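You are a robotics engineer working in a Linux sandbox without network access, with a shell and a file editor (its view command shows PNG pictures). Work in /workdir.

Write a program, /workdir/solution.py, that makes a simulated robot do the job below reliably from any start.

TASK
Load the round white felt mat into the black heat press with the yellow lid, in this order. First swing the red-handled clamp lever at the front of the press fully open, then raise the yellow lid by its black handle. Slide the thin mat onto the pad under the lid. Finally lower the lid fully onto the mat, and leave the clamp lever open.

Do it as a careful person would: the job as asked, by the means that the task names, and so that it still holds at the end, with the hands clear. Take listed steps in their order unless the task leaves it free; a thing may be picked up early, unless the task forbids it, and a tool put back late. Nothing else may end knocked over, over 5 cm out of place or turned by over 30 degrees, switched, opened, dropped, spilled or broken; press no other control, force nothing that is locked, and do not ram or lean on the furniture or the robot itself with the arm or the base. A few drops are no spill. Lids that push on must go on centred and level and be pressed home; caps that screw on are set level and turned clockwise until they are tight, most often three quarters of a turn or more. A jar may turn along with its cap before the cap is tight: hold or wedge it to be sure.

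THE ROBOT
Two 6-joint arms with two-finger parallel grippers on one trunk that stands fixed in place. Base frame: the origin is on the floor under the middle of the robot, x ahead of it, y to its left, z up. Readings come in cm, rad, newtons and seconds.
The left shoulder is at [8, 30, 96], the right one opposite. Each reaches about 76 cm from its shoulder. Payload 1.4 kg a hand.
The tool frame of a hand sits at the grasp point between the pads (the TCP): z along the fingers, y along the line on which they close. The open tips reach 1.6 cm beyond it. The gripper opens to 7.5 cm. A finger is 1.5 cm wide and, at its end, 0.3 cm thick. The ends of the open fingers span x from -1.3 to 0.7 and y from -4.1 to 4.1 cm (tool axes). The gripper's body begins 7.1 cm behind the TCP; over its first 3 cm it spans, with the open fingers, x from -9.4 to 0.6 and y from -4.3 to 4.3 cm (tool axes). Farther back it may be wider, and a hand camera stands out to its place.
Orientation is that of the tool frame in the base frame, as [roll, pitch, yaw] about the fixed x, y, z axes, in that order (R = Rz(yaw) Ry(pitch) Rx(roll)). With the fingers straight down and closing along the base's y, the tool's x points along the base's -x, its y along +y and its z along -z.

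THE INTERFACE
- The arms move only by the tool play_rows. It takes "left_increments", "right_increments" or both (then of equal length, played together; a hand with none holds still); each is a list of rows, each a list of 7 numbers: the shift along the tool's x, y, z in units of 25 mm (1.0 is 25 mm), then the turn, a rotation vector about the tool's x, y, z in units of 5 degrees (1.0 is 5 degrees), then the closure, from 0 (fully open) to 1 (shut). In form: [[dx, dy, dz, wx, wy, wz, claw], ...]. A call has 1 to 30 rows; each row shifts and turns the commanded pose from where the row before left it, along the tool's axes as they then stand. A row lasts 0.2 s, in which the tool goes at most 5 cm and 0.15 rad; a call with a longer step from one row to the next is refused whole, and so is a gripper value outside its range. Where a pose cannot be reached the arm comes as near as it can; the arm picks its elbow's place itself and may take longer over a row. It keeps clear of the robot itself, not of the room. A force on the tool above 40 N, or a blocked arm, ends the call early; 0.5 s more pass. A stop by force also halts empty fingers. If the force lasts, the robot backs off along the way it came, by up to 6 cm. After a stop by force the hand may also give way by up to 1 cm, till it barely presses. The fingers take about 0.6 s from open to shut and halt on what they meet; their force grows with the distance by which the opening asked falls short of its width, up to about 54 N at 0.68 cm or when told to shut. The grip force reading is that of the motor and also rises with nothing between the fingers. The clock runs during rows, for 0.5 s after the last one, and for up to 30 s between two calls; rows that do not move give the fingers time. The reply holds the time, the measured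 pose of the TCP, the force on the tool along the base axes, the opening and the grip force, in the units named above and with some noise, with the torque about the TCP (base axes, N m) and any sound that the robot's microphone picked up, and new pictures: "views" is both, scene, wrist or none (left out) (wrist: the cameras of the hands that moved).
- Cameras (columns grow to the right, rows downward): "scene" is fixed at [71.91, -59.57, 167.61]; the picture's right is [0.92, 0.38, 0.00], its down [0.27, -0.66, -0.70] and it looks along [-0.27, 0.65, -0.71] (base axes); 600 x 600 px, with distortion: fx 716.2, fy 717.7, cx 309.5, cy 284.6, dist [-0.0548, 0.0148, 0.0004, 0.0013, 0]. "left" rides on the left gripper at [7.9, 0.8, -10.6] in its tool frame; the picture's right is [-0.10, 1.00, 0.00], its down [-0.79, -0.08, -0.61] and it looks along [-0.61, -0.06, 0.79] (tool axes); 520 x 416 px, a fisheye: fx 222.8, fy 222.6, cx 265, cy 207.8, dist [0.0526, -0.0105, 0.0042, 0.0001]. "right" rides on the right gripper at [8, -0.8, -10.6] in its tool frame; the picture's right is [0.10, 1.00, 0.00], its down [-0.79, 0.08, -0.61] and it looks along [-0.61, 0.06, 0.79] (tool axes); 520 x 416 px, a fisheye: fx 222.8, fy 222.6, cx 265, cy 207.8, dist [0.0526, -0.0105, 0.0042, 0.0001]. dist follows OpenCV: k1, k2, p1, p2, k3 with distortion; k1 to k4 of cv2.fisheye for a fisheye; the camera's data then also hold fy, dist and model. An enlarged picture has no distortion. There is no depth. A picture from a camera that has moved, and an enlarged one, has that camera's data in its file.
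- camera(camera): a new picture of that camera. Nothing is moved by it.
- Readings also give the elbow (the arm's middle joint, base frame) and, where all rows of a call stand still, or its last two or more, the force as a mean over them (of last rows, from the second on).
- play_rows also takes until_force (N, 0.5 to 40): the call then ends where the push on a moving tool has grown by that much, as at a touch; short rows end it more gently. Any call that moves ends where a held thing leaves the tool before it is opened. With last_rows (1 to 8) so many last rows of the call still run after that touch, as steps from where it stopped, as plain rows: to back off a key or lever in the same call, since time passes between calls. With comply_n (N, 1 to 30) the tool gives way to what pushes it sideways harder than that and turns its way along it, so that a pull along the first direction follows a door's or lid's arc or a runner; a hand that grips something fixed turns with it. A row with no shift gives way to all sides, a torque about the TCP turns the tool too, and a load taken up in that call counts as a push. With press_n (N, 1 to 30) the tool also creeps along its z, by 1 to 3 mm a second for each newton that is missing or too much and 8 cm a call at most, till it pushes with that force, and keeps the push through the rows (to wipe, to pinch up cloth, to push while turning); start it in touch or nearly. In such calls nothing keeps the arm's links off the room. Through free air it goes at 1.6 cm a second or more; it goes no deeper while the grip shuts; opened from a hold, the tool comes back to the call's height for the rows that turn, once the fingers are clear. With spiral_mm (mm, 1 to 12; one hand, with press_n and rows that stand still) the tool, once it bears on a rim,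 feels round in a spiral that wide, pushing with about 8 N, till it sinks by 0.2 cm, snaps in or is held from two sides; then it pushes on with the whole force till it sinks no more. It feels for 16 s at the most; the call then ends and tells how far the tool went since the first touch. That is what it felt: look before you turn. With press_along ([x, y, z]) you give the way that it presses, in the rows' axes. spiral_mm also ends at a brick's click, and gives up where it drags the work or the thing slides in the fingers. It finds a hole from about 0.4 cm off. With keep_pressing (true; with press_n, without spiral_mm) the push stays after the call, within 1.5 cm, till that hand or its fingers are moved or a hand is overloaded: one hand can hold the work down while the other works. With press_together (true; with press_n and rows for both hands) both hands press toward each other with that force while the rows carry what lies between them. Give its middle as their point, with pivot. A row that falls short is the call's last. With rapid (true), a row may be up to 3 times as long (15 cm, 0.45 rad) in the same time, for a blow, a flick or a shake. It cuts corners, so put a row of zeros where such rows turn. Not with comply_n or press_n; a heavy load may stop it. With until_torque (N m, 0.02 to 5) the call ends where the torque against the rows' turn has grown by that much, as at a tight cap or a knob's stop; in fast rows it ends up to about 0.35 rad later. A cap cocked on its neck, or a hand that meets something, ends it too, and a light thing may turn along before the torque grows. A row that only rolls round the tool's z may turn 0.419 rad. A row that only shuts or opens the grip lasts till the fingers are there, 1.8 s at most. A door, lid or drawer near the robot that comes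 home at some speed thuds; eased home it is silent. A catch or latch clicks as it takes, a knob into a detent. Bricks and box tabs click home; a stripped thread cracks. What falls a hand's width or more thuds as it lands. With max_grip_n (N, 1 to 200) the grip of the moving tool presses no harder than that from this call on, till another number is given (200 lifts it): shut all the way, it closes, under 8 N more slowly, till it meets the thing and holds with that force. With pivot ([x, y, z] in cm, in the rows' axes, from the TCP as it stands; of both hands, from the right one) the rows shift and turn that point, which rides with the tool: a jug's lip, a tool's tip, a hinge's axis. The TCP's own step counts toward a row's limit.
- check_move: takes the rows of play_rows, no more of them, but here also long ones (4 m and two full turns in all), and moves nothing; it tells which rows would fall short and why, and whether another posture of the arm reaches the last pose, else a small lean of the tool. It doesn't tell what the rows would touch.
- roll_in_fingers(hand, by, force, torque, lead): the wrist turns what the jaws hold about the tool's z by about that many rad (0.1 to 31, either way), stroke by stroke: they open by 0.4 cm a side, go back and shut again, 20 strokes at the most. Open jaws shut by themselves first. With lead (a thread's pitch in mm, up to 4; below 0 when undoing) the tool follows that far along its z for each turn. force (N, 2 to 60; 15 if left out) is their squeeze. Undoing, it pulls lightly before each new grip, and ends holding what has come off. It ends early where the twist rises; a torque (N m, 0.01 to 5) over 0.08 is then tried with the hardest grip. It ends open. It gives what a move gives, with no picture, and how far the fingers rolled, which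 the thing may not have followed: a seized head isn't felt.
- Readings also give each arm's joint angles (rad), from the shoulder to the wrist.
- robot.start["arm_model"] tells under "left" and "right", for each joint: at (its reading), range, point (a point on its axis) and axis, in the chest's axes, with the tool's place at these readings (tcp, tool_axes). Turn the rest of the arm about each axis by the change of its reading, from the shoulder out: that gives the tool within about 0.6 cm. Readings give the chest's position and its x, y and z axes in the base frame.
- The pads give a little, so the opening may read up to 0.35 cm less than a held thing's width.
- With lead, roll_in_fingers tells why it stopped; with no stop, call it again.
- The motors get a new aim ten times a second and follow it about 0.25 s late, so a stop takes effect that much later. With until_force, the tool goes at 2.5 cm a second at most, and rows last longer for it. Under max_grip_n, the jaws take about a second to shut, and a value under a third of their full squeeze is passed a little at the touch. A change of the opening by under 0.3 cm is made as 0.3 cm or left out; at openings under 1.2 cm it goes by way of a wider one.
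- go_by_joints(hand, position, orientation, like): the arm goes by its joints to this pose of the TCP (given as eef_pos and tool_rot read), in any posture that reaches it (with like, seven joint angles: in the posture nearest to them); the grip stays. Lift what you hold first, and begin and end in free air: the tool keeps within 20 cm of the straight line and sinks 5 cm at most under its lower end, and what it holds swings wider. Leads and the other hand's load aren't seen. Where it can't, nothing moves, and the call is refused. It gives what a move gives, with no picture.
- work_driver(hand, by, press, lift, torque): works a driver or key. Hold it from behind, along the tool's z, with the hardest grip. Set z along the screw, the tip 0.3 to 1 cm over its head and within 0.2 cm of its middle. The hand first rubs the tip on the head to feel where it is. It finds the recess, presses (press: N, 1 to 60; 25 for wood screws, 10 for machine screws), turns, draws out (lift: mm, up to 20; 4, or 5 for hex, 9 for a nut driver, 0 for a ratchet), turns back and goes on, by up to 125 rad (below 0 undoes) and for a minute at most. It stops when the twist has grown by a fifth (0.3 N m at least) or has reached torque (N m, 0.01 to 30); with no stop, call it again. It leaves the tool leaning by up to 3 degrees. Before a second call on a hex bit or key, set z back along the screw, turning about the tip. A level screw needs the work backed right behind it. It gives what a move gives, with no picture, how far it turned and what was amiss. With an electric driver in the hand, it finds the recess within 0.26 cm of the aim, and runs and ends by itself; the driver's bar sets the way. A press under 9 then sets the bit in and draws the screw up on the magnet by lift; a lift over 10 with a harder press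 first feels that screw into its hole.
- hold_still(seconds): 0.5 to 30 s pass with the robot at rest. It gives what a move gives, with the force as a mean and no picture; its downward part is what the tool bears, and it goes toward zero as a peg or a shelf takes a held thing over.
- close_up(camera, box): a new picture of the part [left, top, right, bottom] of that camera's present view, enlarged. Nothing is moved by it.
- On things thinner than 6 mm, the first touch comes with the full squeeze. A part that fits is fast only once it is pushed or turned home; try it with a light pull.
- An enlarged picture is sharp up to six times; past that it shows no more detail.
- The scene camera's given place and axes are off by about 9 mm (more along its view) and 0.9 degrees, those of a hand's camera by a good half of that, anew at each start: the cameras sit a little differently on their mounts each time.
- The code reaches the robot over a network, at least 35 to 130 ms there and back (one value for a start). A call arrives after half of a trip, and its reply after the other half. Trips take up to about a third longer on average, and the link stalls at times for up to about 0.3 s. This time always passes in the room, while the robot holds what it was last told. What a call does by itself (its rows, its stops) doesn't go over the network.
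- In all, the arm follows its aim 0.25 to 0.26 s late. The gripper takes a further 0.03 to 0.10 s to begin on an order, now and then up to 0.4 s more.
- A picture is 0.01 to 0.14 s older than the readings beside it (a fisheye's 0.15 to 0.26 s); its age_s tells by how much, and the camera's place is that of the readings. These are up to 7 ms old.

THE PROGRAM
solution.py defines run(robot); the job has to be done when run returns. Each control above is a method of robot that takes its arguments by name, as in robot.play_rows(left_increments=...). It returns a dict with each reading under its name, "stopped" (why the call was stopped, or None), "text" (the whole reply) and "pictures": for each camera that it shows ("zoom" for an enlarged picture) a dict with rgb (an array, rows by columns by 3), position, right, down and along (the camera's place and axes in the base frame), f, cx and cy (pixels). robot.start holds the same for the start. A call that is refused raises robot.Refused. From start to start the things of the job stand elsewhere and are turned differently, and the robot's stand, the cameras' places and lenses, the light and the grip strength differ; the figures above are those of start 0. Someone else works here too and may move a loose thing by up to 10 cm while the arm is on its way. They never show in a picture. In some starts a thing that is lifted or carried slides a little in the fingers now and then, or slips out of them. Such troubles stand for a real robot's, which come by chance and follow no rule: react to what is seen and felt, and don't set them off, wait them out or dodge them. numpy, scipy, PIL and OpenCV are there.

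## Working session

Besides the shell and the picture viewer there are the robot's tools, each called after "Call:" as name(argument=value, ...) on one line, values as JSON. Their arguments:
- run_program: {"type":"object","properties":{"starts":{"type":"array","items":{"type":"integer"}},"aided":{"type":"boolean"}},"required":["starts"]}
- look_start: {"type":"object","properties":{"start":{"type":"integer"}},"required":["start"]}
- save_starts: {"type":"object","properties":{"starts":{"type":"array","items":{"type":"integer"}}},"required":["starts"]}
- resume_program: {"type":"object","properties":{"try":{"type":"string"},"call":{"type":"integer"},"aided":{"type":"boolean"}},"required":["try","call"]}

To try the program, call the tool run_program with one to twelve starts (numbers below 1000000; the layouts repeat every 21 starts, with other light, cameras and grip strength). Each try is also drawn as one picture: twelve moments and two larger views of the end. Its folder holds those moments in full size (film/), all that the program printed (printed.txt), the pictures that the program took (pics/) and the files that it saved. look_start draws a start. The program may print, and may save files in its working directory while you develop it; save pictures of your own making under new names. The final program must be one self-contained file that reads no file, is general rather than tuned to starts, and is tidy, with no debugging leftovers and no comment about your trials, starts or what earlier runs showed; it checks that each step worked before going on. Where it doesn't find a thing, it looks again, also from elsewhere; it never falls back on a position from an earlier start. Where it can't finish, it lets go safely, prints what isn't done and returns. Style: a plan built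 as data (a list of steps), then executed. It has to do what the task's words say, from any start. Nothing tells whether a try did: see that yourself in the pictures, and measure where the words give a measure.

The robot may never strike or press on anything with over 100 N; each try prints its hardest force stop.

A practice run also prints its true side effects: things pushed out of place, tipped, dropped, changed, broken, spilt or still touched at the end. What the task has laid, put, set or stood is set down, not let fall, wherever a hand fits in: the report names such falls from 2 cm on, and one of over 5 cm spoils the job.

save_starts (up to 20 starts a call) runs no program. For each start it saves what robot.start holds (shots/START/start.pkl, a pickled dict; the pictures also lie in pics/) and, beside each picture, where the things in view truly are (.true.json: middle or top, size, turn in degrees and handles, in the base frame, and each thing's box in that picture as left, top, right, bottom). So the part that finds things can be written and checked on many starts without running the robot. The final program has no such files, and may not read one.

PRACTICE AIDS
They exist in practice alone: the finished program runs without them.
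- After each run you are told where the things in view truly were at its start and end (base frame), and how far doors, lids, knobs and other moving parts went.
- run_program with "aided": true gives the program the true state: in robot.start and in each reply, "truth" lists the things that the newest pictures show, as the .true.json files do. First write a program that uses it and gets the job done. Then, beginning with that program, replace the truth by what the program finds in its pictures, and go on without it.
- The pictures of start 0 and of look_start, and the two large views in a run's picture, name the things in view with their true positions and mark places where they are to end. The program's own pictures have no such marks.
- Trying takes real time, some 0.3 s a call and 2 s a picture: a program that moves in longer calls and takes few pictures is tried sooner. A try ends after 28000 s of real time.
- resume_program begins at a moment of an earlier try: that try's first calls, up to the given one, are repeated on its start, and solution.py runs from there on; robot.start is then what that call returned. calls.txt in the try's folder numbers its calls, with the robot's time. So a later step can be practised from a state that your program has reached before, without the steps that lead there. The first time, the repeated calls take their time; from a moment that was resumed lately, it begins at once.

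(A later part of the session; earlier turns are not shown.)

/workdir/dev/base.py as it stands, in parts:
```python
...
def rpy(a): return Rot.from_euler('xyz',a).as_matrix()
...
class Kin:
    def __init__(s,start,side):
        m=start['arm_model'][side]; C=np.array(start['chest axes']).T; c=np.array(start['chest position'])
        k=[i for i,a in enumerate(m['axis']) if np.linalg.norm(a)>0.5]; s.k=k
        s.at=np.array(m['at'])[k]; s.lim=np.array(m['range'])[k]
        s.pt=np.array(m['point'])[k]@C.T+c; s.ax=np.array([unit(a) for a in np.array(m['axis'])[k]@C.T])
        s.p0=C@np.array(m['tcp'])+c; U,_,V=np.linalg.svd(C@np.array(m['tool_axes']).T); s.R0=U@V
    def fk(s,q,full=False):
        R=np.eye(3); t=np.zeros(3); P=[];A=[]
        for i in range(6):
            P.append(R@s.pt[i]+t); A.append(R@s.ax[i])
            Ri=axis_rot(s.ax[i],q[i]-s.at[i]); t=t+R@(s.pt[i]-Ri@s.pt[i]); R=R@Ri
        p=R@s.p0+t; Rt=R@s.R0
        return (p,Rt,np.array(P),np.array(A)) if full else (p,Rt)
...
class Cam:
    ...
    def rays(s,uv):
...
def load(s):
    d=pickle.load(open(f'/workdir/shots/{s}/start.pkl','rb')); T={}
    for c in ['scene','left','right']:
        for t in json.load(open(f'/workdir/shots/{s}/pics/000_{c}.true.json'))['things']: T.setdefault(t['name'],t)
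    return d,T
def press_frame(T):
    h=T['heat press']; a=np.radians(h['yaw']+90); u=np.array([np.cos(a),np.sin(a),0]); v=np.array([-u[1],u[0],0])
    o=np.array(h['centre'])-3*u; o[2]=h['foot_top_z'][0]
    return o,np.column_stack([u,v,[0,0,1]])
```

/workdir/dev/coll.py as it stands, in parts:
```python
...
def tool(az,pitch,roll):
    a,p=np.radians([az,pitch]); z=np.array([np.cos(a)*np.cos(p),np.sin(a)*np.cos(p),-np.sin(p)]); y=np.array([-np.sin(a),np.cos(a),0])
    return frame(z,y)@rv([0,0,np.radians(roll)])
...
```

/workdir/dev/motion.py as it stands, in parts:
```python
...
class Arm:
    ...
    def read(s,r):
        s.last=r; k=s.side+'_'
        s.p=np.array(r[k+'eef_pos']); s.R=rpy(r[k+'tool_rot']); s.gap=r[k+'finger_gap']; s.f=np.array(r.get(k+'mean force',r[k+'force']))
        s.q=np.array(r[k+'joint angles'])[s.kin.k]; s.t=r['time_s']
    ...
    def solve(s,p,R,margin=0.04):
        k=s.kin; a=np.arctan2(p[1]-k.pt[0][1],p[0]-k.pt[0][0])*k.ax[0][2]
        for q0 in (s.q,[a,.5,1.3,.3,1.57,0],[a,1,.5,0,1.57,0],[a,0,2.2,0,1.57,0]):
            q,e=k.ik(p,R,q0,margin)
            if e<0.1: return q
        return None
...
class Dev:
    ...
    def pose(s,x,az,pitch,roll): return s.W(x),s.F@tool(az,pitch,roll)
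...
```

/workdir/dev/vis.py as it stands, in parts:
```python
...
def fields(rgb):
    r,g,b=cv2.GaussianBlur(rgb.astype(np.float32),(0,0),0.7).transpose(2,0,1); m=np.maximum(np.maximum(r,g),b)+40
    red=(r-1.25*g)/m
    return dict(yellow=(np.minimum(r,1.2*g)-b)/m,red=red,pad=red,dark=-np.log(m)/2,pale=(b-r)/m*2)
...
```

```bash
mkdir -p /workdir/src; cd /workdir/src; cat > p1.py <<'E'
"""Load the round felt mat into the heat press.

The job is the list PLAN at the end of this file; every step acts and is then checked.

Lengths are in cm, angles in degrees unless said otherwise.  All planning is done in the press
frame: its origin lies on the table under the middle of the pad, x points to the back of the
press, y to the left of someone who faces it, z up.  A pose is a pair (position, rotation matrix).
"""
import copy
import itertools
from collections import namedtuple

import cv2
import numpy as np
from scipy.ndimage import gaussian_filter1d, map_coordinates
from scipy.spatial.transform import Rotation

X, Y, Z = np.eye(3)


class Trouble(Exception):
    """A step cannot go on as it was meant to."""


# ---------------------------------------------------------------- geometry

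def length(v):
    return np.linalg.norm(v, axis=-1)


def unit(v):
    return np.asarray(v, float) / (length(v)[..., None] + 1e-12)


def rotation(vector):
    return Rotation.from_rotvec(vector).as_matrix()


def rotation_vector(matrix):
    return Rotation.from_matrix(matrix).as_rotvec()


def about(axis, degrees):
    return rotation(np.multiply.outer(np.radians(degrees), axis))


def orthonormal(matrix):
    u, _, v = np.linalg.svd(matrix)
    return u @ v


def heading(azimuth, pitch, roll):
    """Tool rotation with the fingers along an azimuth and pitched down; at no roll the camera is below."""
    return about(Z, azimuth) @ about(Y, 90 + pitch) @ about(Z, roll)


def swung(pose, pivot, degrees):
    """The pose carried round an axis along y through the pivot."""
    turn = about(Y, degrees)
    return pivot + turn @ (pose[0] - pivot), turn @ pose[1]


def shifted(pose, shift):
    return pose[0] + shift, pose[1]


def backed(pose, distance):
    return shifted(pose, -distance * pose[1][:, 2])


def grid(*axes):
    return np.array(list(itertools.product(*axes)), float)


def circle(radius, count):
    angles = np.linspace(0, 2 * np.pi, count, endpoint=False)
    return radius * np.column_stack([np.cos(angles), np.sin(angles), np.zeros(count)])


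class Box:
    """A box with rounded edges, turned about an axis along y."""

    def __init__(self, name, low, high, radius=0.0, colour=None, group=None, pivot=(0, 0, 0), turn=0.0):
        low, high = np.array(low, float), np.array(high, float)
        self.name, self.radius, self.colour, self.group = name, radius, colour, group
        self.centre, self.axes = swung(((low + high) / 2, np.eye(3)), np.array(pivot, float), turn)
        self.half = np.maximum((high - low) / 2 - radius, 0)

    def distance(self, points):
        over = np.abs((points - self.centre) @ self.axes) - self.half
        return length(np.maximum(over, 0)) + np.minimum(over.max(-1), 0) - self.radius

    def depth(self, eye, rays):
        """How far each ray goes till it meets the box."""
        start, way = (eye - self.centre) @ self.axes, rays @ self.axes + 1e-9
        walls = np.sign(way) * (self.half + self.radius)
        near, far = ((-walls - start) / way).max(1), ((walls - start) / way).min(1)
        depth = np.where((near < far) & (near > 0), near, np.inf)
        hit = np.flatnonzero(np.isfinite(depth))
        if self.radius > 0.2:
            along = near[hit, None] + (far - near)[hit, None] * np.linspace(0, 1, 24) ** 2
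            inside = self.distance(eye + along[..., None] * rays[hit, None]) < 0.01
            depth[hit] = np.where(inside, along, np.inf).min(1)
        return depth

    def rims(self, eye):
        """Points that may lie on the outline as seen from the eye, with tangents and outward normals."""
        points, tangents = [], []
        for axis in np.flatnonzero(self.half > 0.1):
            half = np.roll(self.half, -axis)
            count = max(1, int(2 * half[0]))
            along = ((2 * np.arange(count) + 1) / count - 1) * half[0]
            points.append(np.roll(grid(along, {-half[1], half[1]}, {-half[2], half[2]}), axis, axis=1))
            tangents.append(np.tile(self.axes[:, axis], (len(points[-1]), 1)))
        points, tangents = np.vstack(points * 2) @ self.axes.T + self.centre, np.vstack(tangents * 2)
        normals = unit(np.cross(points - eye, tangents)) * np.repeat([1, -1], len(points) // 2)[:, None]
        return points + self.radius * normals, tangents, normals


# ---------------------------------------------------------------- the press and the mat

HINGE = np.array([14.0, 0.0, 12.0])
LEVER_PIVOT = np.array([-12.8, 0.0, 7.0])
LEVER_LEAN = 11.6                               # of the shut lever, from upright
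LEVER_TRAVEL = 65.0
LID_TRAVEL = 65.0
PAD_TOP, PAD_HALF = 7.2, 10.0
BASE_TOP, BASE_HALF = 6.1, 12.5
HANDLE_X, HANDLE_HALF = -8.0, 6.95              # the two uprights of the lid's handle
MAT_RADIUS, MAT_THICKNESS = 8.7, 0.3


def press_parts(lid, lever):
    on_lid = dict(group="lid", pivot=HINGE, turn=lid)
    on_lever = dict(group="lever", pivot=LEVER_PIVOT, turn=-LEVER_LEAN - lever)
    return [
        Box("base", [-14, -BASE_HALF, 0.3], [20, BASE_HALF, BASE_TOP], 0.7, "dark"),
        Box("controls", [-16.3, -10.5, 2], [-13, -3, 5]),
        Box("hinge", [14.45, -5.9, 5], [19.45, 5.9, 15.85], 0.3, "dark"),
        Box("pad", [-PAD_HALF, -PAD_HALF, 5.8], [PAD_HALF, PAD_HALF, PAD_TOP], 0.15, "red"),
        Box("plate", [-10.1, -10.1, 7.5], [10.1, 10.1, 9], 0.1, **on_lid),
        Box("lid", [-10.92, -10.92, 8.3], [10.92, 10.92, 11.28], 1.0, "yellow", **on_lid),
        Box("label", [-4.25, -4, 11.28], [-0.75, 4, 11.32], 0.0, "pale", **on_lid),
        Box("beam", [1.6, -2.4, 10.5], [14.7, 2.4, 12.7], 0.15, "dark", **on_lid),
        Box("tongue", [-14.7, -1.3, 8.6], [-10, 1.3, 10.8], 0.1, **on_lid),
        Box("handle", [-8.96, -7.9, 16.24], [-7.04, 7.9, 18.16], 0.96, "dark", **on_lid),
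        Box("handle", [-8.92, 6.03, 10], [-7.08, 7.87, 18.12], 0.92, "dark", **on_lid),
        Box("handle", [-8.92, -7.87, 10], [-7.08, -6.03, 18.12], 0.92, "dark", **on_lid),
        Box("bail", LEVER_PIVOT + [-0.5, -2.2, 0], LEVER_PIVOT + [0.5, 2.2, 5], 0.3, **on_lever),
        Box("lever", LEVER_PIVOT + [-0.5, -0.5, 0], LEVER_PIVOT + [0.5, 0.5, 9], 0.5, **on_lever),
        Box("lever", LEVER_PIVOT + [-1.02, -1.02, 8.1], LEVER_PIVOT + [1.02, 1.02, 14.2], 0.8, "red", **on_lever),
    ]


def lever_point(lever, radius):
    return swung((LEVER_PIVOT + radius * Z, np.eye(3)), LEVER_PIVOT, -LEVER_LEAN - lever)[0]

E
cat > p2.py <<'E'

# ---------------------------------------------------------------- seeing

FIELDS = ("yellow", "red", "dark", "pale")

# Outline points with their tangents, the normals along which a colour field falls, and that field.
Edges = namedtuple("Edges", "points tangents normals field")


class View:
    """A picture with its camera; `fields` tells how yellow, red, dark and pale each pixel is."""

    def __init__(self, picture):
        self.eye = np.array(picture["position"], float)
        self.axes = orthonormal(np.column_stack([picture[key] for key in ("right", "down", "along")]))
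        self.focal = np.array([picture["f"], picture.get("fy", picture["f"])])
        self.middle = np.array([picture["cx"], picture["cy"]])
        self.fisheye = picture.get("model") == "fisheye"
        self.lens = np.append(picture.get("dist", []), np.zeros(5))[:5]
        red, green, blue = cv2.GaussianBlur(picture["rgb"].astype(np.float32), (0, 0), 0.7).transpose(2, 0, 1)
        level = np.maximum(np.maximum(red, green), blue) + 40
        self.fields = np.array([(np.minimum(red, 1.2 * green) - blue) / level, (red - 1.25 * green) / level,
                                np.log(300 / level) / 2, 2 * blue / (level - 10)])

    def placed(self, eye, axes):
        view = copy.copy(self)
        view.eye, view.axes = eye, axes
        return view

    def within(self, origin, axes):
        """The same view, told in the frame that has this origin and these axes."""
        return self.placed((self.eye - origin) @ axes, axes.T @ self.axes)

    def distort(self, xy):
        square = (xy ** 2).sum(-1, keepdims=True)
        if self.fisheye:
            return xy * np.polyval(np.append(self.lens[3::-1], 1), square)
        k1, k2, p1, p2, k3 = self.lens
        return xy * (np.polyval([k3, k2, k1, 1], square) + 2 * (xy @ [p2, p1])[..., None]) + square * [p2, p1]

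    def project(self, points):
        local = (points - self.eye) @ self.axes
        if self.fisheye:
            xy = unit(local[..., :2]) * np.arctan2(length(local[..., :2]), local[..., 2])[..., None]
        else:
            xy = np.clip(local[..., :2] / np.maximum(local[..., 2:], 1e-3), -1.5, 1.5)
        return self.distort(xy) * self.focal + self.middle

    def ray(self, pixel):
        xy = goal = (pixel - self.middle) / self.focal
        for _ in range(6):
            xy = xy + goal - self.distort(xy)
        return self.axes @ np.append(xy, length(xy) / np.tan(length(xy) + 1e-9) if self.fisheye else 1)

    def shows(self, pixels):
        size = np.array(self.fields.shape[:0:-1])
        inside = (np.abs(pixels - size / 2) < size / 2 - 4).all(-1)
        return inside & (length(pixels - size / 2) < 0.47 * size[0]) if self.fisheye else inside

    def sample(self, field, pixels):
        where = np.broadcast_arrays(field, pixels[..., 1], pixels[..., 0])
        return map_coordinates(self.fields, where, order=1, mode="nearest")

    def contrast(self, edges, points, spread):
        """How well the edges show when put at these points; several sets of points may be given at once."""
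        step = edges.normals * spread / self.focal[0] * length(points - self.eye)[..., None]
        inner, outer = self.project(points - step), self.project(points + step)
        fall = self.sample(edges.field, inner) - self.sample(edges.field, outer)
        return (np.clip(fall, -0.1, 0.2) * (self.shows(inner) & self.shows(outer))).mean(-1) / 0.2

    def search(self, field, pixels, across, reach):
        """Where along each normal the field falls, in pixels, and how much that is to be trusted."""
        steps = np.arange(-reach - 3, reach + 3.1, 0.5)
        line = pixels[:, None] + steps[:, None] * across[:, None]
        beside = across[:, None, ::-1] * [1.2, -1.2]
        profile = sum(self.sample(field[:, None], line + side * beside) for side in (-1, 0, 1)) / 3
        fall, steps = -8 * gaussian_filter1d(profile, 2, axis=1, order=1)[:, 5:-5], steps[6:-6]
        before, here, after = fall[:, :-2], fall[:, 1:-1], fall[:, 2:]
        score = (np.minimum(here, 0.3) + 0.1 * here) * (1 - 0.4 * (steps / reach) ** 2)
        score[(here < before) | (here < after)] = 0
        best = np.arange(len(pixels)), score.argmax(1)
        fine = (before[best] - after[best]) / (2 * (before[best] - 2 * here[best] + after[best]) - 1e-9)
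        return steps[best[1]] + 0.5 * np.clip(fine, -0.5, 0.5), np.clip((score[best] - 0.04) / 0.1, 0, 1)

    def align(self, edges, move, spread, reaches, values=None):
        """Fit the values for which move(values, points) lays the edges on the picture.

        `spread` tells how far from zero each value is likely to be.  Returns the values, a mask of
        the points that were matched and one of those that lie in the picture.
        """
        spread = np.array(spread, float)
        values = np.zeros(len(spread)) if values is None else values
        for reach in reaches:
            pixels = self.project(move(values, edges.points))
            along, out = (self.project(move(values, edges.points + 0.05 * way)) - pixels
                          for way in (edges.tangents, edges.normals))
            across = unit(along[:, ::-1] * [-1, 1])
            across *= np.sign((across * out).sum(1))[:, None]
            offset, trust = self.search(edges.field, pixels, across, reach)
            shown = self.shows(pixels)
            slopes = np.column_stack([((self.project(move(values + step, edges.points)) - pixels) * across).sum(1)
                                      for step in 1e-3 * np.diag(spread)]) / (1e-3 * spread)
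            change = np.zeros(len(spread))
            for scale in np.maximum(reach / np.array([1, 2, 4, 6, 6]), 0.6):
                weight = shown * trust / (1 + ((offset - slopes @ change) / scale) ** 2) ** 2 / 2
                change = np.linalg.solve(slopes.T @ (slopes * weight[:, None]) + np.diag(spread ** -2),
                                         slopes.T @ (weight * offset) - values / spread ** 2)
            values = values + change
        return values, shown & (trust > 0.3) & (np.abs(offset - slopes @ change) < 1.3), shown


def press_edges(eye, lid, lever):
    """The outlines of the press that show from the eye, and the moving group that each belongs to."""
    parts = press_parts(lid, lever)
    rims = {index: part.rims(eye) for index, part in enumerate(parts) if part.colour}
    points, tangents, normals = (np.vstack(arrays) for arrays in zip(*rims.values()))
    owner = np.concatenate([np.full(len(rim[0]), index) for index, rim in rims.items()])
    step = 0.012 * length(points - eye)[:, None] ** 0.8 * normals
    inner, outer = (np.argmin([part.depth(eye, unit(side - eye)) for part in parts] + [np.full(len(side), 1e9)], 0)
                    for side in (points - step, points + step))
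    colours = np.array([part.colour or "metal" for part in parts] + ["room"])
    field, sign = np.zeros(len(points), int), np.zeros(len(points))
    seen = (inner == owner) & (colours[inner] != colours[outer])
    for colour in ("dark", "red", "yellow"):
        for side, way in ((inner, 1), (outer, -1)):
            chosen = seen & (colours[side] == colour) & ((colour != "dark") | (colours[outer] != "metal"))
            field[chosen], sign[chosen] = FIELDS.index(colour), way
    keep = sign != 0
    groups = np.array([part.group for part in parts])[owner[keep]]
    return Edges(points[keep], tangents[keep], (normals * sign[:, None])[keep], field[keep]), groups


# A view placed in the press frame, the angles that it shows and the share of each group's outline that fits.
Sighting = namedtuple("Sighting", "view lid lever fit lid_fit lever_fit")


def fit_press(view, lid, lever, swing=0.0, play=2.0):
    """Correct a view, given roughly in the press frame, and the angles of the lid and the lever.

    The camera may be turned by as much as `swing`; the angles may be off by about `play`.
    """
    if swing:
        edges, _ = press_edges(view.eye, lid, lever)
        tilts = np.radians(np.arange(-swing, swing + 0.1, 1.5))
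        turns = rotation(grid(tilts, tilts, [0]) @ view.axes.T)
        scores = view.contrast(edges, (edges.points - view.eye) @ turns + view.eye, 5)
        view = view.placed(view.eye, turns[scores.argmax()] @ view.axes)
    for reaches in ((12, 8), (5, 3, 2)):
        edges, groups = press_edges(view.eye, lid, lever)

        def move(values, points):
            points = points.copy()
            for group, pivot, angle in (("lid", HINGE, values[6]), ("lever", LEVER_PIVOT, -values[7])):
                points[groups == group] = (points[groups == group] - pivot) @ about(Y, angle).T + pivot
            return points @ rotation(values[3:6]).T + values[:3]

        values, matched, shown = view.align(edges, move, [2] * 3 + [0.08] * 3 + [play] * 2, reaches)
        view, lid, lever = view.within(values[:3], rotation(values[3:6])), lid + values[6], lever + values[7]
    shares = [matched[chosen].sum() / max(shown[chosen].sum(), least) for chosen, least in
              ((shown, 120), (groups == "lid", 40), (groups == "lever", 10))]
    return Sighting(view, lid, lever, *shares)


def find_press(view):
    """The origin and axes of the shut press in the view's own frame, or None."""
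    yellow, red, dark, pale = view.fields
    masks = {"yellow": np.clip((yellow - 0.22) / 0.12, 0, 1), "red": np.clip((red - 0.2) / 0.12, 0, 1),
             "dark": np.clip((dark - 0.2) / 0.15, 0, 1) * (yellow < 0.15) * (red < 0.05),
             "pale": np.clip((pale - 1.2) / 0.15, 0, 1) * (dark < 0.3)}
    label, grip = np.array([-2.5, 0, 11.3]), lever_point(0, 11.2)
    patches = [("yellow", grid([-5.5, 0.5, 4, 8], [-8.5, -5.5, 5.5, 8.5], [11.3]), 2.0),
               ("pale", label + grid([-1, 1], [-3, 0, 3], [0]), 1.0),
               ("red", np.array([lever_point(0, radius) for radius in (9.5, 11.2, 13)]), 1.0),
               ("dark", grid([HANDLE_X], [-6, -3, 0, 3, 6], [17.2]), 0.7),
               ("dark", np.vstack([grid([4, 8, 12], [0], [12.7]), grid([17], [-4, 0, 4], [15.8])]), 1.0)]
    amid_yellow = cv2.morphologyEx(masks["yellow"], cv2.MORPH_CLOSE, np.ones((35, 35)))
    headings = about(Z, np.arange(0, 360, 5))
    guesses = []
    for mask, anchor in ((masks["red"], grip), (masks["pale"] * amid_yellow, label)):
        _, _, stats, centres = cv2.connectedComponentsWithStats((mask > 0.6).astype(np.uint8))
        for centre in centres[(stats[:, 4] > 40) & (stats[:, 4] < 4000)]:
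            ray = view.ray(centre)
            for height in np.arange(55.0, 111.0, 2.5) if ray[2] < -0.1 else ():
                origins = view.eye + ray * (height + anchor[2] - view.eye[2]) / ray[2] - headings @ anchor
                score = 0
                for colour, points, weight in patches:
                    pixels = view.project(origins[:, None] + points @ headings.transpose(0, 2, 1))
                    score = score + weight * map_coordinates(masks[colour], pixels.T[::-1], order=1).mean(0)
                guesses.append((score.max(), origins[score.argmax()], headings[score.argmax()]))
    best, found = 0.45, None
    for score, origin, axes in sorted(guesses, key=lambda guess: -guess[0])[:8]:
        seen = fit_press(view.within(origin, axes), 0, 0, play=0.1)
        axes = view.axes @ seen.view.axes.T
        if score > 3.3 and axes[2, 2] > 0.99 and seen.fit > best:
            upright = about(Z, np.degrees(np.arctan2(axes[1, 0] - axes[0, 1], axes[0, 0] + axes[1, 1])))
            best, found = seen.fit, (view.eye - axes @ seen.view.eye, upright)
    return found


def find_mat(view, height, xs, ys):
    """The middle of the mat, if it lies flat at this height near one of the given places; else None."""
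    rim = circle(1, 72)
    edges = Edges(MAT_RADIUS * rim, np.cross(Z, rim), rim, np.full(len(rim), FIELDS.index("pale")))
    places = grid(xs, ys, [height + MAT_THICKNESS])
    scores = view.contrast(edges, edges.points + places[:, None], 1.2 * view.focal[0] / length(view.eye - places.mean(0)))
    place = places[scores.argmax()]
    shift, matched, _ = view.align(edges, lambda values, points: points + place + np.append(values, 0),
                                   [2, 2], (10, 6, 3))
    place = place + np.append(shift, 0)
    if matched.mean() > 0.35 and view.contrast(edges, edges.points + place, 3) > 0.2:
        return place
    return None


def find_table_edge(view):
    """The table's edge before the press as (x where y is 0, slope dx/dy), or None."""
    ys = np.arange(-20.0, 42.0)
    edges = Edges(None, None, np.tile(X, (len(ys), 1)), np.full(len(ys), FIELDS.index("dark")))
    lines = grid(np.arange(-40, -15.5, 0.1), np.arange(-0.2, 0.201, 0.005))
    points = (lines[:, :1] + lines[:, 1:] * ys)[..., None] * X + ys[:, None] * Y
    scores = view.contrast(edges, points, 1.5) + view.contrast(edges, points, 0.5)
    return lines[scores.argmax()] if scores.max() > 0.5 else None


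# The outer and the inner outline of a finger as its camera sees them; y counts from the finger's inner face.
FINGER_OUTLINES = (([[0.65, 0.16, 1.68], [0.77, 0.63, -1.47], [1.0, 2.0, -5.44], [1.11, 1.92, -6.98]], 1),
                   ([[0.2, 0.0, 1.53], [-0.84, 0.0, 1.23], [-4.74, 0.0, -4.64]], -1))


def fit_mount(view, gap):
    """Correct a hand camera's view, given in its tool frame, by the open fingers; also the share that fits."""
    rows = []
    for side, (corners, outward) in itertools.product((-1, 1), FINGER_OUTLINES):
        corners = (np.array(corners) + gap / 2 * Y) * [1, side, 1]
        for a, b in zip(corners, corners[1:]):
            count = int(length(b - a) / 0.3) + 2
            rows += [(a + (b - a) * (i + 0.5) / count, unit(b - a), side * outward * Y) for i in range(count)]
    edges = Edges(*np.array(rows).transpose(1, 0, 2), np.full(len(rows), FIELDS.index("dark")))
    shifts = grid(*[np.arange(-1.5, 1.51, 0.15)] * 3)
    shift = shifts[view.contrast(edges, edges.points + shifts[:, None], 2.5).argmax()]
    values, matched, _ = view.align(
        edges, lambda values, points: (points - view.eye) @ rotation(values[3:]).T + view.eye + values[:3],
        [0.5] * 3 + [0.004] * 3, (5, 3, 2), np.append(shift, [0, 0, 0]))
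    turn = rotation(values[3:])
    return view.within(view.eye - turn @ view.eye + values[:3], turn), matched.mean()

E
cd ../dev; cat > t1.py <<'E'
import sys,time
from base import load,press_frame,rpy
exec(open('/workdir/src/p1.py').read()+open('/workdir/src/p2.py').read())
np.set_printoptions(precision=2,suppress=True,linewidth=200)
for s in range(int(sys.argv[1]),int(sys.argv[2])):
    d,T=load(s); o,F=press_frame(T); v=View(d['pictures']['scene']); t=time.time(); f=find_press(v); t=time.time()-t
    if f is None: print(s,'NONE'); continue
    seen=fit_press(v.within(*f),0,0); m=find_mat(seen.view,0,np.arange(-25,15,1.),np.arange(-45,50,1.)); mt=F.T@(np.array(T['felt slipmat']['centre'])-o)
    mo=[fit_mount(View(d['pictures'][h]).within(np.array(d[h+'_eef_pos']),rpy(d[h+'_tool_rot'])),7.5)[1] for h in('left','right')]
    print(s,'%.1fs'%t,(f[0]-o).round(1),'yaw %.1f'%np.degrees(rotation_vector(f[1]@F.T)[2]),'fit %.2f lid %.1f lev %.1f'%(seen.fit,seen.lid,seen.lever),'mat',None if m is None else (m-mt)[:2].round(1),'edge',find_table_edge(seen.view),np.array(mo))
E
python3 t1.py 0 40
```

```text
0 0.6s [ 0.  -0.   1.5] yaw 0.0 fit 0.70 lid 0.3 lev -1.7 mat [0.1 0.2] edge [-23.     0.03] [0.91 0.68]
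1 0.6s [ 0.6 -0.3  1.1] yaw -0.2 fit 0.79 lid 0.1 lev -0.4 mat [-0.   0.1] edge [-21.9   0. ] [0.88 0.66]
2 0.6s [-0.3 -0.3 -0.3] yaw 0.4 fit 0.68 lid 0.2 lev -1.4 mat [ 0.1 -0.4] edge [-21.8   0. ] [0.85 0.76]
3 0.6s [ 0.8 -0.   0.8] yaw 0.5 fit 0.71 lid -0.1 lev -0.3 mat None edge [-21.7   0. ] [0.92 0.78]
4 0.6s [-1.7  0.3 -1.9] yaw 0.3 fit 0.78 lid 0.3 lev -0.5 mat [ 0.  -0.1] edge [-21.9   0. ] [0.82 0.74]
5 0.7s [-1.4 -0.9  1.1] yaw -0.5 fit 0.74 lid 0.2 lev 0.3 mat [-0.  -0.2] edge [-21.6  -0. ] [0.82 0.7 ]
6 0.5s [-1.1 -1.5  0.3] yaw -0.7 fit 0.84 lid -0.2 lev -0.8 mat [ 0.2 -0.1] edge [-21.8    0.01] [0.86 0.7 ]
7 0.6s [0.5 1.1 0.6] yaw 0.3 fit 0.77 lid -0.5 lev -0.5 mat [0.3 0. ] edge [-21.7    0.01] [0.81 0.67]
8 0.6s [ 0.2  0.1 -0.9] yaw 0.1 fit 0.64 lid 0.2 lev -1.5 mat [-0.1  0.2] edge [-22.  -0.] [0.88 0.7 ]
9 0.6s [ 0.3 -1.6 -0.2] yaw 0.5 fit 0.80 lid -0.6 lev 0.5 mat [0.  0.1] edge [-21.6  -0. ] [0.74 0.74]
10 0.6s [-0.4  0.2  1.8] yaw -0.2 fit 0.77 lid 0.5 lev -0.1 mat [ 0.2 -0. ] edge [-21.8   0. ] [0.85 0.8 ]
11 0.6s [ 0.4 -2.7  1.1] yaw -1.2 fit 0.78 lid 0.0 lev 0.3 mat [-0.1 -0.3] edge [-21.6   -0.01] [0.91 0.72]
12 0.6s [-2.   0.9  1.3] yaw 0.4 fit 0.77 lid -0.1 lev -0.4 mat None edge [-21.9   0. ] [0.88 0.72]
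13 0.6s [-0.4 -0.1  1.1] yaw -0.3 fit 0.82 lid 1.2 lev 1.2 mat [-0.2 -0. ] edge [-22.  -0.] [0.85 0.73]
14 0.6s [-1.6  0.2 -1.1] yaw -1.2 fit 0.74 lid -0.0 lev 0.4 mat [-0.2 -0.2] edge [-21.6   -0.01] [0.86 0.74]
15 0.6s [-1.3  0.4  0.5] yaw -0.1 fit 0.72 lid -0.2 lev 0.0 mat [ 0.1 -0.3] edge [-21.9    0.01] [0.87 0.85]
16 0.7s [-1.   2.9 -1.3] yaw 0.0 fit 0.69 lid -0.1 lev -0.1 mat [ 0.1 -0.6] edge [-21.8    0.01] [0.78 0.78]
17 0.6s [-0.2  1.6  0.8] yaw -0.4 fit 0.65 lid -0.2 lev -0.3 mat [0.2 0.1] edge [-21.6   0. ] [0.93 0.77]
18 0.7s [-0.6 -0.9  0.6] yaw -1.0 fit 0.77 lid -0.1 lev -0.3 mat [ 0.  -0.2] edge [-21.6   0. ] [0.86 0.72]
19 0.5s [1.8 1.7 0.4] yaw 0.1 fit 0.74 lid 0.9 lev -0.6 mat [0.1 0.3] edge [-21.9    0.01] [0.9  0.68]
20 0.5s [-1.1 -1.   1. ] yaw 0.6 fit 0.77 lid 0.2 lev -0.6 mat [0.1 0. ] edge [-21.9   0. ] [0.89 0.74]
21 0.7s [ 0.6  0.9 -1. ] yaw 0.4 fit 0.73 lid 0.1 lev 0.4 mat None edge [-21.6   -0.01] [0.85 0.72]
22 0.6s [ 1.2 -1.9  1.3] yaw -0.7 fit 0.73 lid 0.6 lev -0.3 mat [0.1 0.1] edge [-21.9   -0.01] [0.9  0.71]
23 0.6s [0.4 1.9 0.7] yaw -0.1 fit 0.71 lid 0.6 lev -0.1 mat [-0.  -0.4] edge [-21.7  -0. ] [0.86 0.79]
24 0.7s [-1.3  0.9 -0.5] yaw -0.1 fit 0.79 lid 0.3 lev -0.9 mat [ 0.1 -0. ] edge [-22.   0.] [0.89 0.66]
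25 0.6s [1.5 1.4 0.1] yaw 0.7 fit 0.68 lid -0.4 lev -0.2 mat [ 0.1 -0.1] edge [-21.6   0. ] [0.88 0.76]
26 0.5s [2.  0.8 0.1] yaw -0.1 fit 0.70 lid -0.6 lev -0.2 mat [ 0.3 -0.3] edge [-21.7    0.01] [0.84 0.65]
27 0.6s [-0.4 -0.6  2.4] yaw 1.0 fit 0.67 lid -0.1 lev -0.3 mat [ 0.2 -0.1] edge [-21.7    0.01] [0.84 0.68]
28 0.6s [-1.4 -0.4 -0.6] yaw 0.3 fit 0.71 lid -0.4 lev -0.0 mat [ 0.3 -0.3] edge [-21.8    0.01] [0.81 0.72]
29 0.6s [ 0.6 -1.3 -0.5] yaw 0.3 fit 0.69 lid -0.1 lev 0.3 mat [-0.   0.1] edge [-21.9  -0. ] [0.92 0.72]
30 0.6s [ 1.1 -1.8  1.3] yaw 0.4 fit 0.63 lid 0.0 lev -1.1 mat [-0.1 -0.4] edge [-21.6   -0.01] [0.82 0.72]
31 0.6s [ 0.1 -0.9  2.9] yaw -0.5 fit 0.70 lid 0.2 lev 0.2 mat [-0.1 -0.3] edge [-21.7   -0.01] [0.79 0.79]
32 0.7s [ 0.7 -1.2  1.7] yaw 0.3 fit 0.68 lid -0.4 lev -0.3 mat [ 0.3 -0.2] edge [-21.7    0.01] [0.86 0.75]
33 0.7s [0.2 0.7 0.5] yaw -0.2 fit 0.76 lid -0.1 lev -0.1 mat [-0.1  0.2] edge [-21.9   -0.01] [0.9  0.72]
34 0.7s [0.1 0.5 0.4] yaw 0.5 fit 0.82 lid -0.2 lev 0.6 mat None edge [-21.9   0. ] [0.82 0.62]
35 0.7s [-0.1 -2.   0.7] yaw 0.2 fit 0.76 lid 0.8 lev -0.6 mat [-0.  -0.3] edge [-21.9   0. ] [0.92 0.75]
36 0.6s [-0.1 -0.  -1.7] yaw 1.2 fit 0.57 lid 0.9 lev -2.4 mat [ 0.2 -0.1] edge [-21.8   -0.01] [0.79 0.84]
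37 0.6s [-1.1 -2.7  1.2] yaw 0.8 fit 0.70 lid 0.2 lev -1.1 mat [ 0.1 -0.3] edge [-21.8   0. ] [0.82 0.78]
38 0.6s [-0.3 -0.8  1.9] yaw -0.0 fit 0.78 lid -0.0 lev 0.4 mat None edge [-21.6   -0.01] [0.92 0.7 ]
39 0.7s [ 1.2 -0.5  0.1] yaw -1.2 fit 0.77 lid -0.2 lev 0.5 mat [ 0.  -0.1] edge [-22.   0.] [0.92 0.72]
```

```bash
cd /workdir/src; cat > p3.py <<'E'

# ---------------------------------------------------------------- the arms

FULL_GAP = 7.5
STIFFNESS = np.array([80.0, 80.0, 80.0, 17.0, 17.0, 14.0])          # of the joints, in N m / rad
JOINT_MARGIN = 0.06                                                 # rad kept from the ends of their ranges
CHASSIS = (Box("chassis", [-8, -42.5, 80], [16, 42.5, 86]), Box("chassis", [-7, -7, 0], [7, 7, 81], 7),
           Box("chassis", [1.5, -34.5, 82], [10.5, -25.5, 101], 4.5), Box("chassis", [1.5, 25.5, 82], [10.5, 34.5, 101], 4.5))

# Balls (x, y, z, radius) in the tool frame that fill a finger, y from its inner face, and the rest of the hand.
FINGER = np.array([[x, radius, z, radius] for z, radius, xs in (
    (1.3, 0.2, (0.45, -0.6)), (0.0, 0.25, (0.45, -1.4)), (-1.5, 0.3, (0.45, -2.3)), (-3.2, 0.6, (0.3, -3.2)),
    (-5.2, 1.0, (0.0, -2.4, -4.7)), (-6.6, 1.0, (0.0, -4.3, -8.4))) for x in xs])
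HAND = np.array([[x, y, -8.6, 1.6] for x in (-7.9, -4.4, -0.9) for y in (-2.8, 0, 2.8)]
                + [[-4.35, 0, z, 3.1] for z in (-11.5, -14.5, -17.0)]
                + [[1, 0, -13.3, 0.9], [3, 0, -12.7, 0.9], [5.3, 0, -12.0, 0.9], [8.4, 0, -11.0, 2.0]])
FINGERS = 2 * len(FINGER)


class Chain:
    """The kinematics of one arm in the base frame, for many postures at once."""

    def __init__(self, start, side):
        model, chest, axes = start["arm_model"][side], start["chest position"], np.array(start["chest axes"])
        self.used = np.flatnonzero(length(np.array(model["axis"])) > 0.5)
        self.at, self.ranges = np.array(model["at"])[self.used], np.array(model["range"])[self.used]
        self.points = np.array(model["point"])[self.used] @ axes + chest
        self.axes = unit(np.array(model["axis"])[self.used] @ axes)
        self.tool = np.array(model["tcp"]) @ axes + chest, orthonormal((np.array(model["tool_axes"]) @ axes).T)
        centre = self.points[5] + self.axes[5] * ((self.points[4] - self.points[5]) @ self.axes[5])
        self.wrist = (centre - self.tool[0]) @ self.tool[1]
        self.links = length(np.diff(np.vstack([self.points[1:4], centre]), axis=0))
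        self.signs = np.sign([self.axes[0, 2], 1, 1, 1, self.axes[4] @ self.tool[1][:, 0]])
        self.zero = self.at[:5] - self.signs * self.angles(self.tool[0][None], self.tool[1][None])[0]

    def forward(self, joints):
        """Tool positions and rotations, and the points and axes of the joints."""
        turn, shift, points, axes = np.tile(np.eye(3), (len(joints), 1, 1)), np.zeros((len(joints), 3)), [], []
        for point, axis, angle in zip(self.points, self.axes, (joints - self.at).T):
            points.append(turn @ point + shift)
            axes.append(turn @ axis)
            turn = turn @ rotation(np.outer(angle, axis))
            shift = points[-1] - turn @ point
        return turn @ self.tool[0] + shift, turn @ self.tool[1], np.stack(points, 1), np.stack(axes, 1)

    def angles(self, positions, turns):
        """The swing, the three angles in the arm's plane and the wrist's bend out of it."""
        upper, fore, last = self.links
        wrist, fingers = positions + turns @ self.wrist - self.points[0], turns[:, :, 2]
        ahead = unit(wrist * [1, 1, 0])
        dip = np.arctan2((fingers * ahead).sum(1), fingers[:, 2]) % (2 * np.pi)
        shoulder = self.points[1] - self.points[0]
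        out = length(wrist[:, :2]) - length(shoulder[:2]) - last * np.sin(dip)
        up = wrist[:, 2] - shoulder[2] - last * np.cos(dip)
        elbow = np.arccos(np.clip((out ** 2 + up ** 2 - upper ** 2 - fore ** 2) / (2 * upper * fore), -1, 1))
        lean = np.arctan2(out, up) - np.arctan2(fore * np.sin(elbow), upper + fore * np.cos(elbow))
        return np.column_stack([np.arctan2(ahead[:, 1], ahead[:, 0]), lean, elbow, dip - lean - elbow,
                                np.arcsin(np.clip((fingers * np.cross(Z, ahead)).sum(1), -1, 1))])

    def inverse(self, positions, turns):
        """Joint angles for the poses, and how far (rad) each is from the limits; below 0 it is out of reach."""
        joints = np.column_stack([self.zero + self.signs * self.angles(positions, turns), np.zeros(len(positions))])
        _, reached, _, axes = self.forward(joints)
        joints[:, 5] = (rotation_vector(turns @ reached.transpose(0, 2, 1)) * axes[:, 5]).sum(1)
        missed = length(self.forward(joints)[0] - positions) > 0.4
        return joints, np.where(missed, -1, self.slack(joints))

    def slack(self, joints):
        low = np.maximum(self.ranges[:, 0], [-9, -9, self.zero[2] + 0.2, -9, -9, -9])
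        return np.minimum(joints - low, self.ranges[:, 1] - joints).min(-1)

    def loaded(self, joints, forces, torques):
        """The joint aims at which the soft arm stands in these postures while it exerts forces and torques."""
        positions, _, points, axes = self.forward(joints)
        moments = np.cross((positions[:, None] - points) / 100, forces[..., None, :]) + torques[..., None, :]
        return joints + (axes * moments).sum(-1) / STIFFNESS

    def balls(self, joints, gap, twist, load):
        """Centres and radii of balls that fill the fingers, what they hold, the hand and the arm."""
        positions, turns, points, _ = self.forward(joints)
        finger = FINGER + [0, gap / 2, 0, 0]
        hand = np.vstack([finger, finger * [1, -1, 1, 1], load, HAND])
        wrist = positions + turns @ self.wrist
        links = [wrist + 4.7 * unit(points[:, 4] - wrist), (points[:, 3] + points[:, 4]) / 2]
        links += [points[:, 3] + (points[:, 2] - points[:, 3]) * part for part in np.linspace(0, 1, 6)]
        links += [(points[:, 1] + 2 * points[:, 2]) / 3]
        centres = np.concatenate([positions[:, None] + hand[:, :3] @ (turns @ twist).transpose(0, 2, 1),
                                  np.stack(links, 1)], 1)
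        return centres, np.append(hand[:, 3], np.full(len(links), 3.7))


def stacked(poses):
    return np.array([pose[0] for pose in poses]), np.array([pose[1] for pose in poses])


class Arm:
    """One arm with its camera.  Poses are true ones in the press frame; `aim` and `read` are the robot's own.

    The readings are off by a shift and by a twist of the tool.  Each look at the press measures both:
    `origin` is where the readings put the press.
    """

    def __init__(self, robot, side):
        self.robot, self.side, self.chain = robot, side, Chain(robot.start, side)
        self.take(robot.start)
        self.aim, self.asked_gap = self.read, FULL_GAP
        self.origin, self.axes, self.twist = np.zeros(3), np.eye(3), np.eye(3)
        self.load = np.zeros((0, 4))
        self.mount, self.mount_fit = None, -1.0
        self.calibrate(View(robot.start["pictures"][side]))

    def take(self, reply):
        side = self.side
        self.read = np.array(reply[side + "_eef_pos"]), Rotation.from_euler("xyz", reply[side + "_tool_rot"]).as_matrix()
        self.joints = np.array(reply[side + "_joint angles"])[self.chain.used]
        self.gap = reply[side + "_finger_gap"]

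    @property
    def pose(self):
        return (self.read[0] - self.origin) @ self.axes, self.axes.T @ self.read[1] @ self.twist

    def to_base(self, pose):
        return self.origin + pose[0] @ self.axes.T, self.axes @ pose[1] @ self.twist.T

    def solve(self, poses):
        return self.chain.inverse(*self.to_base(stacked(poses)))

    def balls(self, joints, gap):
        """The arm's balls in the press frame and in the base frame, and their radii."""
        centres, radii = self.chain.balls(joints, gap, self.twist, self.load)
        return (centres - self.origin) @ self.axes, centres, radii

    # -- the camera

    def calibrate(self, view):
        mount, fit = fit_mount(view.within(*self.read), self.gap)
        if fit > self.mount_fit:
            self.mount, self.mount_fit = (mount.eye, mount.axes), fit

    def view(self):
        """A new picture of the hand's camera, placed in the press frame by the readings."""
        reply = self.robot.camera(camera=self.side)
        view = View(reply["pictures"][self.side])
        if self.gap > FULL_GAP - 0.1:
            self.calibrate(view)
        position, turn = self.pose
        return view.placed(position + turn @ self.mount[0], turn @ self.mount[1])

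    def relocate(self, view):
        """Learn the errors of the readings from a view that has been fitted to the press."""
        turn = view.axes @ self.mount[1].T
        self.origin = self.read[0] - self.axes @ (view.eye - turn @ self.mount[0])
        self.twist = self.read[1].T @ self.axes @ turn

    # -- moving

    def play(self, aims, gap=None, step=3.0, **options):
        """Send the aim through poses in the base frame; False if the robot stopped on the way."""
        self.asked_gap = self.asked_gap if gap is None else gap
        closure = float(np.clip(1 - self.asked_gap / FULL_GAP, 0, 1))
        rows, (position, turn) = [], self.aim
        for goal in aims:
            way, spin = goal[0] - position, rotation_vector(turn.T @ goal[1])
            count = max(1, int(np.ceil(max(length(way) / step, length(spin) / min(0.12, step / 20)))))
            for _ in range(count):
                rows.append([*map(float, np.append(way @ turn / 2.5, np.degrees(spin) / 5) / count), closure])
                position, turn = position + way / count, turn @ rotation(spin / count)
        self.aim = position, turn
        for first in range(0, len(rows), 30):
            reply = self.robot.play_rows(**{self.side + "_increments": rows[first:first + 30]}, **options)
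            self.take(reply)
            if reply["stopped"]:
                self.aim = self.read
                return False
        return True

    def play_joints(self, joints, **options):
        return self.play(list(zip(*self.chain.forward(joints)[:2])), **options)

    def fingers(self, gap, force=200):
        self.play([self.aim], gap, max_grip_n=force)

    def relax(self):
        """Bring the aim back to where the hand is, so that it stops pushing."""
        self.play([self.read])

    def move(self, *poses, step=1.5, gap=None):
        """Go through nearby poses in straight lines, keeping the present allowance for the arm's sag."""
        sag = np.clip(self.aim[0] - self.read[0], -0.7, 0.7)
        if not self.play([shifted(self.to_base(pose), sag) for pose in poses], gap, step):
            raise Trouble(f"the {self.side} arm met something")

    def settle(self, pose, within=0.15):
        goal = self.to_base(pose)
        for _ in range(4):
            way, spin = goal[0] - self.read[0], rotation_vector(goal[1] @ self.read[1].T)
            if length(way) < within and length(spin) < within / 7:
                break
            if length(way) > 3 or length(goal[0] - self.aim[0]) > 3:
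                raise Trouble(f"the {self.side} hand did not get to its place")
            self.play([(self.aim[0] + way, rotation(spin) @ self.aim[1])])

    def pushing(self, poses, forces, torques=np.zeros(3)):
        """Joint aims for passing through the poses while the hand exerts these forces (N) and torques (N m)."""
        aims = self.chain.loaded(self.solve(poses)[0], np.asarray(forces) @ self.axes.T, torques @ self.axes.T)
        return np.clip(aims, *(self.chain.ranges + [0.01, -0.01]).T)

E
cd ../dev; cat > t2.py <<'E'
import sys,time
from base import load,press_frame,Kin
exec(''.join(open(f'/workdir/src/p{i}.py').read() for i in(1,2,3)))
import coll
print(np.abs(heading(-30,20,50)-coll.tool(-30,20,50)).max())
for s in(0,9):
  d,T=load(s)
  for side in('left','right'):
    c=Chain(d,side); rng=np.random.default_rng(0); q=rng.uniform([-1,-.3,.5,-1.5,.1,-2],[1,1.2,2.8,1.5,3,2],(500,6)); p,R,_,_=c.forward(q); t=time.time(); q2,sl=c.inverse(p,R); t=time.time()-t
    e=np.abs(q2-q).max(1); k=Kin(d,side); print(side,np.percentile(e,[50,90,95,99]).round(3),(sl>0).mean(),np.percentile(length(c.forward(q2)[0]-p),[50,95]).round(3),np.abs(k.fk(q[0])[0]-p[0]).max().round(5),c.zero.round(3),c.links.round(2),c.wrist.round(2),round(t,3))
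E
python3 t2.py
```

```text
1.1102230246251565e-16
left [1.528 2.685 2.879 6.283] 0.002 [23.004 33.   ] 0.0 [-0.     0.     0.24  -0.24   1.582] [26.4  25.23  7.39] [-4.400e+00 -1.000e-02 -1.663e+01] 0.002
right [1.525 2.695 2.856 6.283] 0.004 [22.964 33.013] 0.0 [ 0.    -0.     0.241 -0.241  1.559] [26.4  25.22  7.4 ] [ -4.4    0.   -16.63] 0.002
left [1.533 2.68  2.884 6.283] 0.002 [23.005 33.   ] 0.0 [ 0.     0.     0.24  -0.24   1.587] [26.4  25.23  7.4 ] [ -4.4    0.   -16.63] 0.002
right [1.529 2.683 2.88  6.283] 0.002 [23.002 33.006] 0.0 [ 0.    -0.     0.24  -0.24   1.583] [26.4  25.22  7.4 ] [-4.400e+00 -1.000e-02 -1.663e+01] 0.002
```

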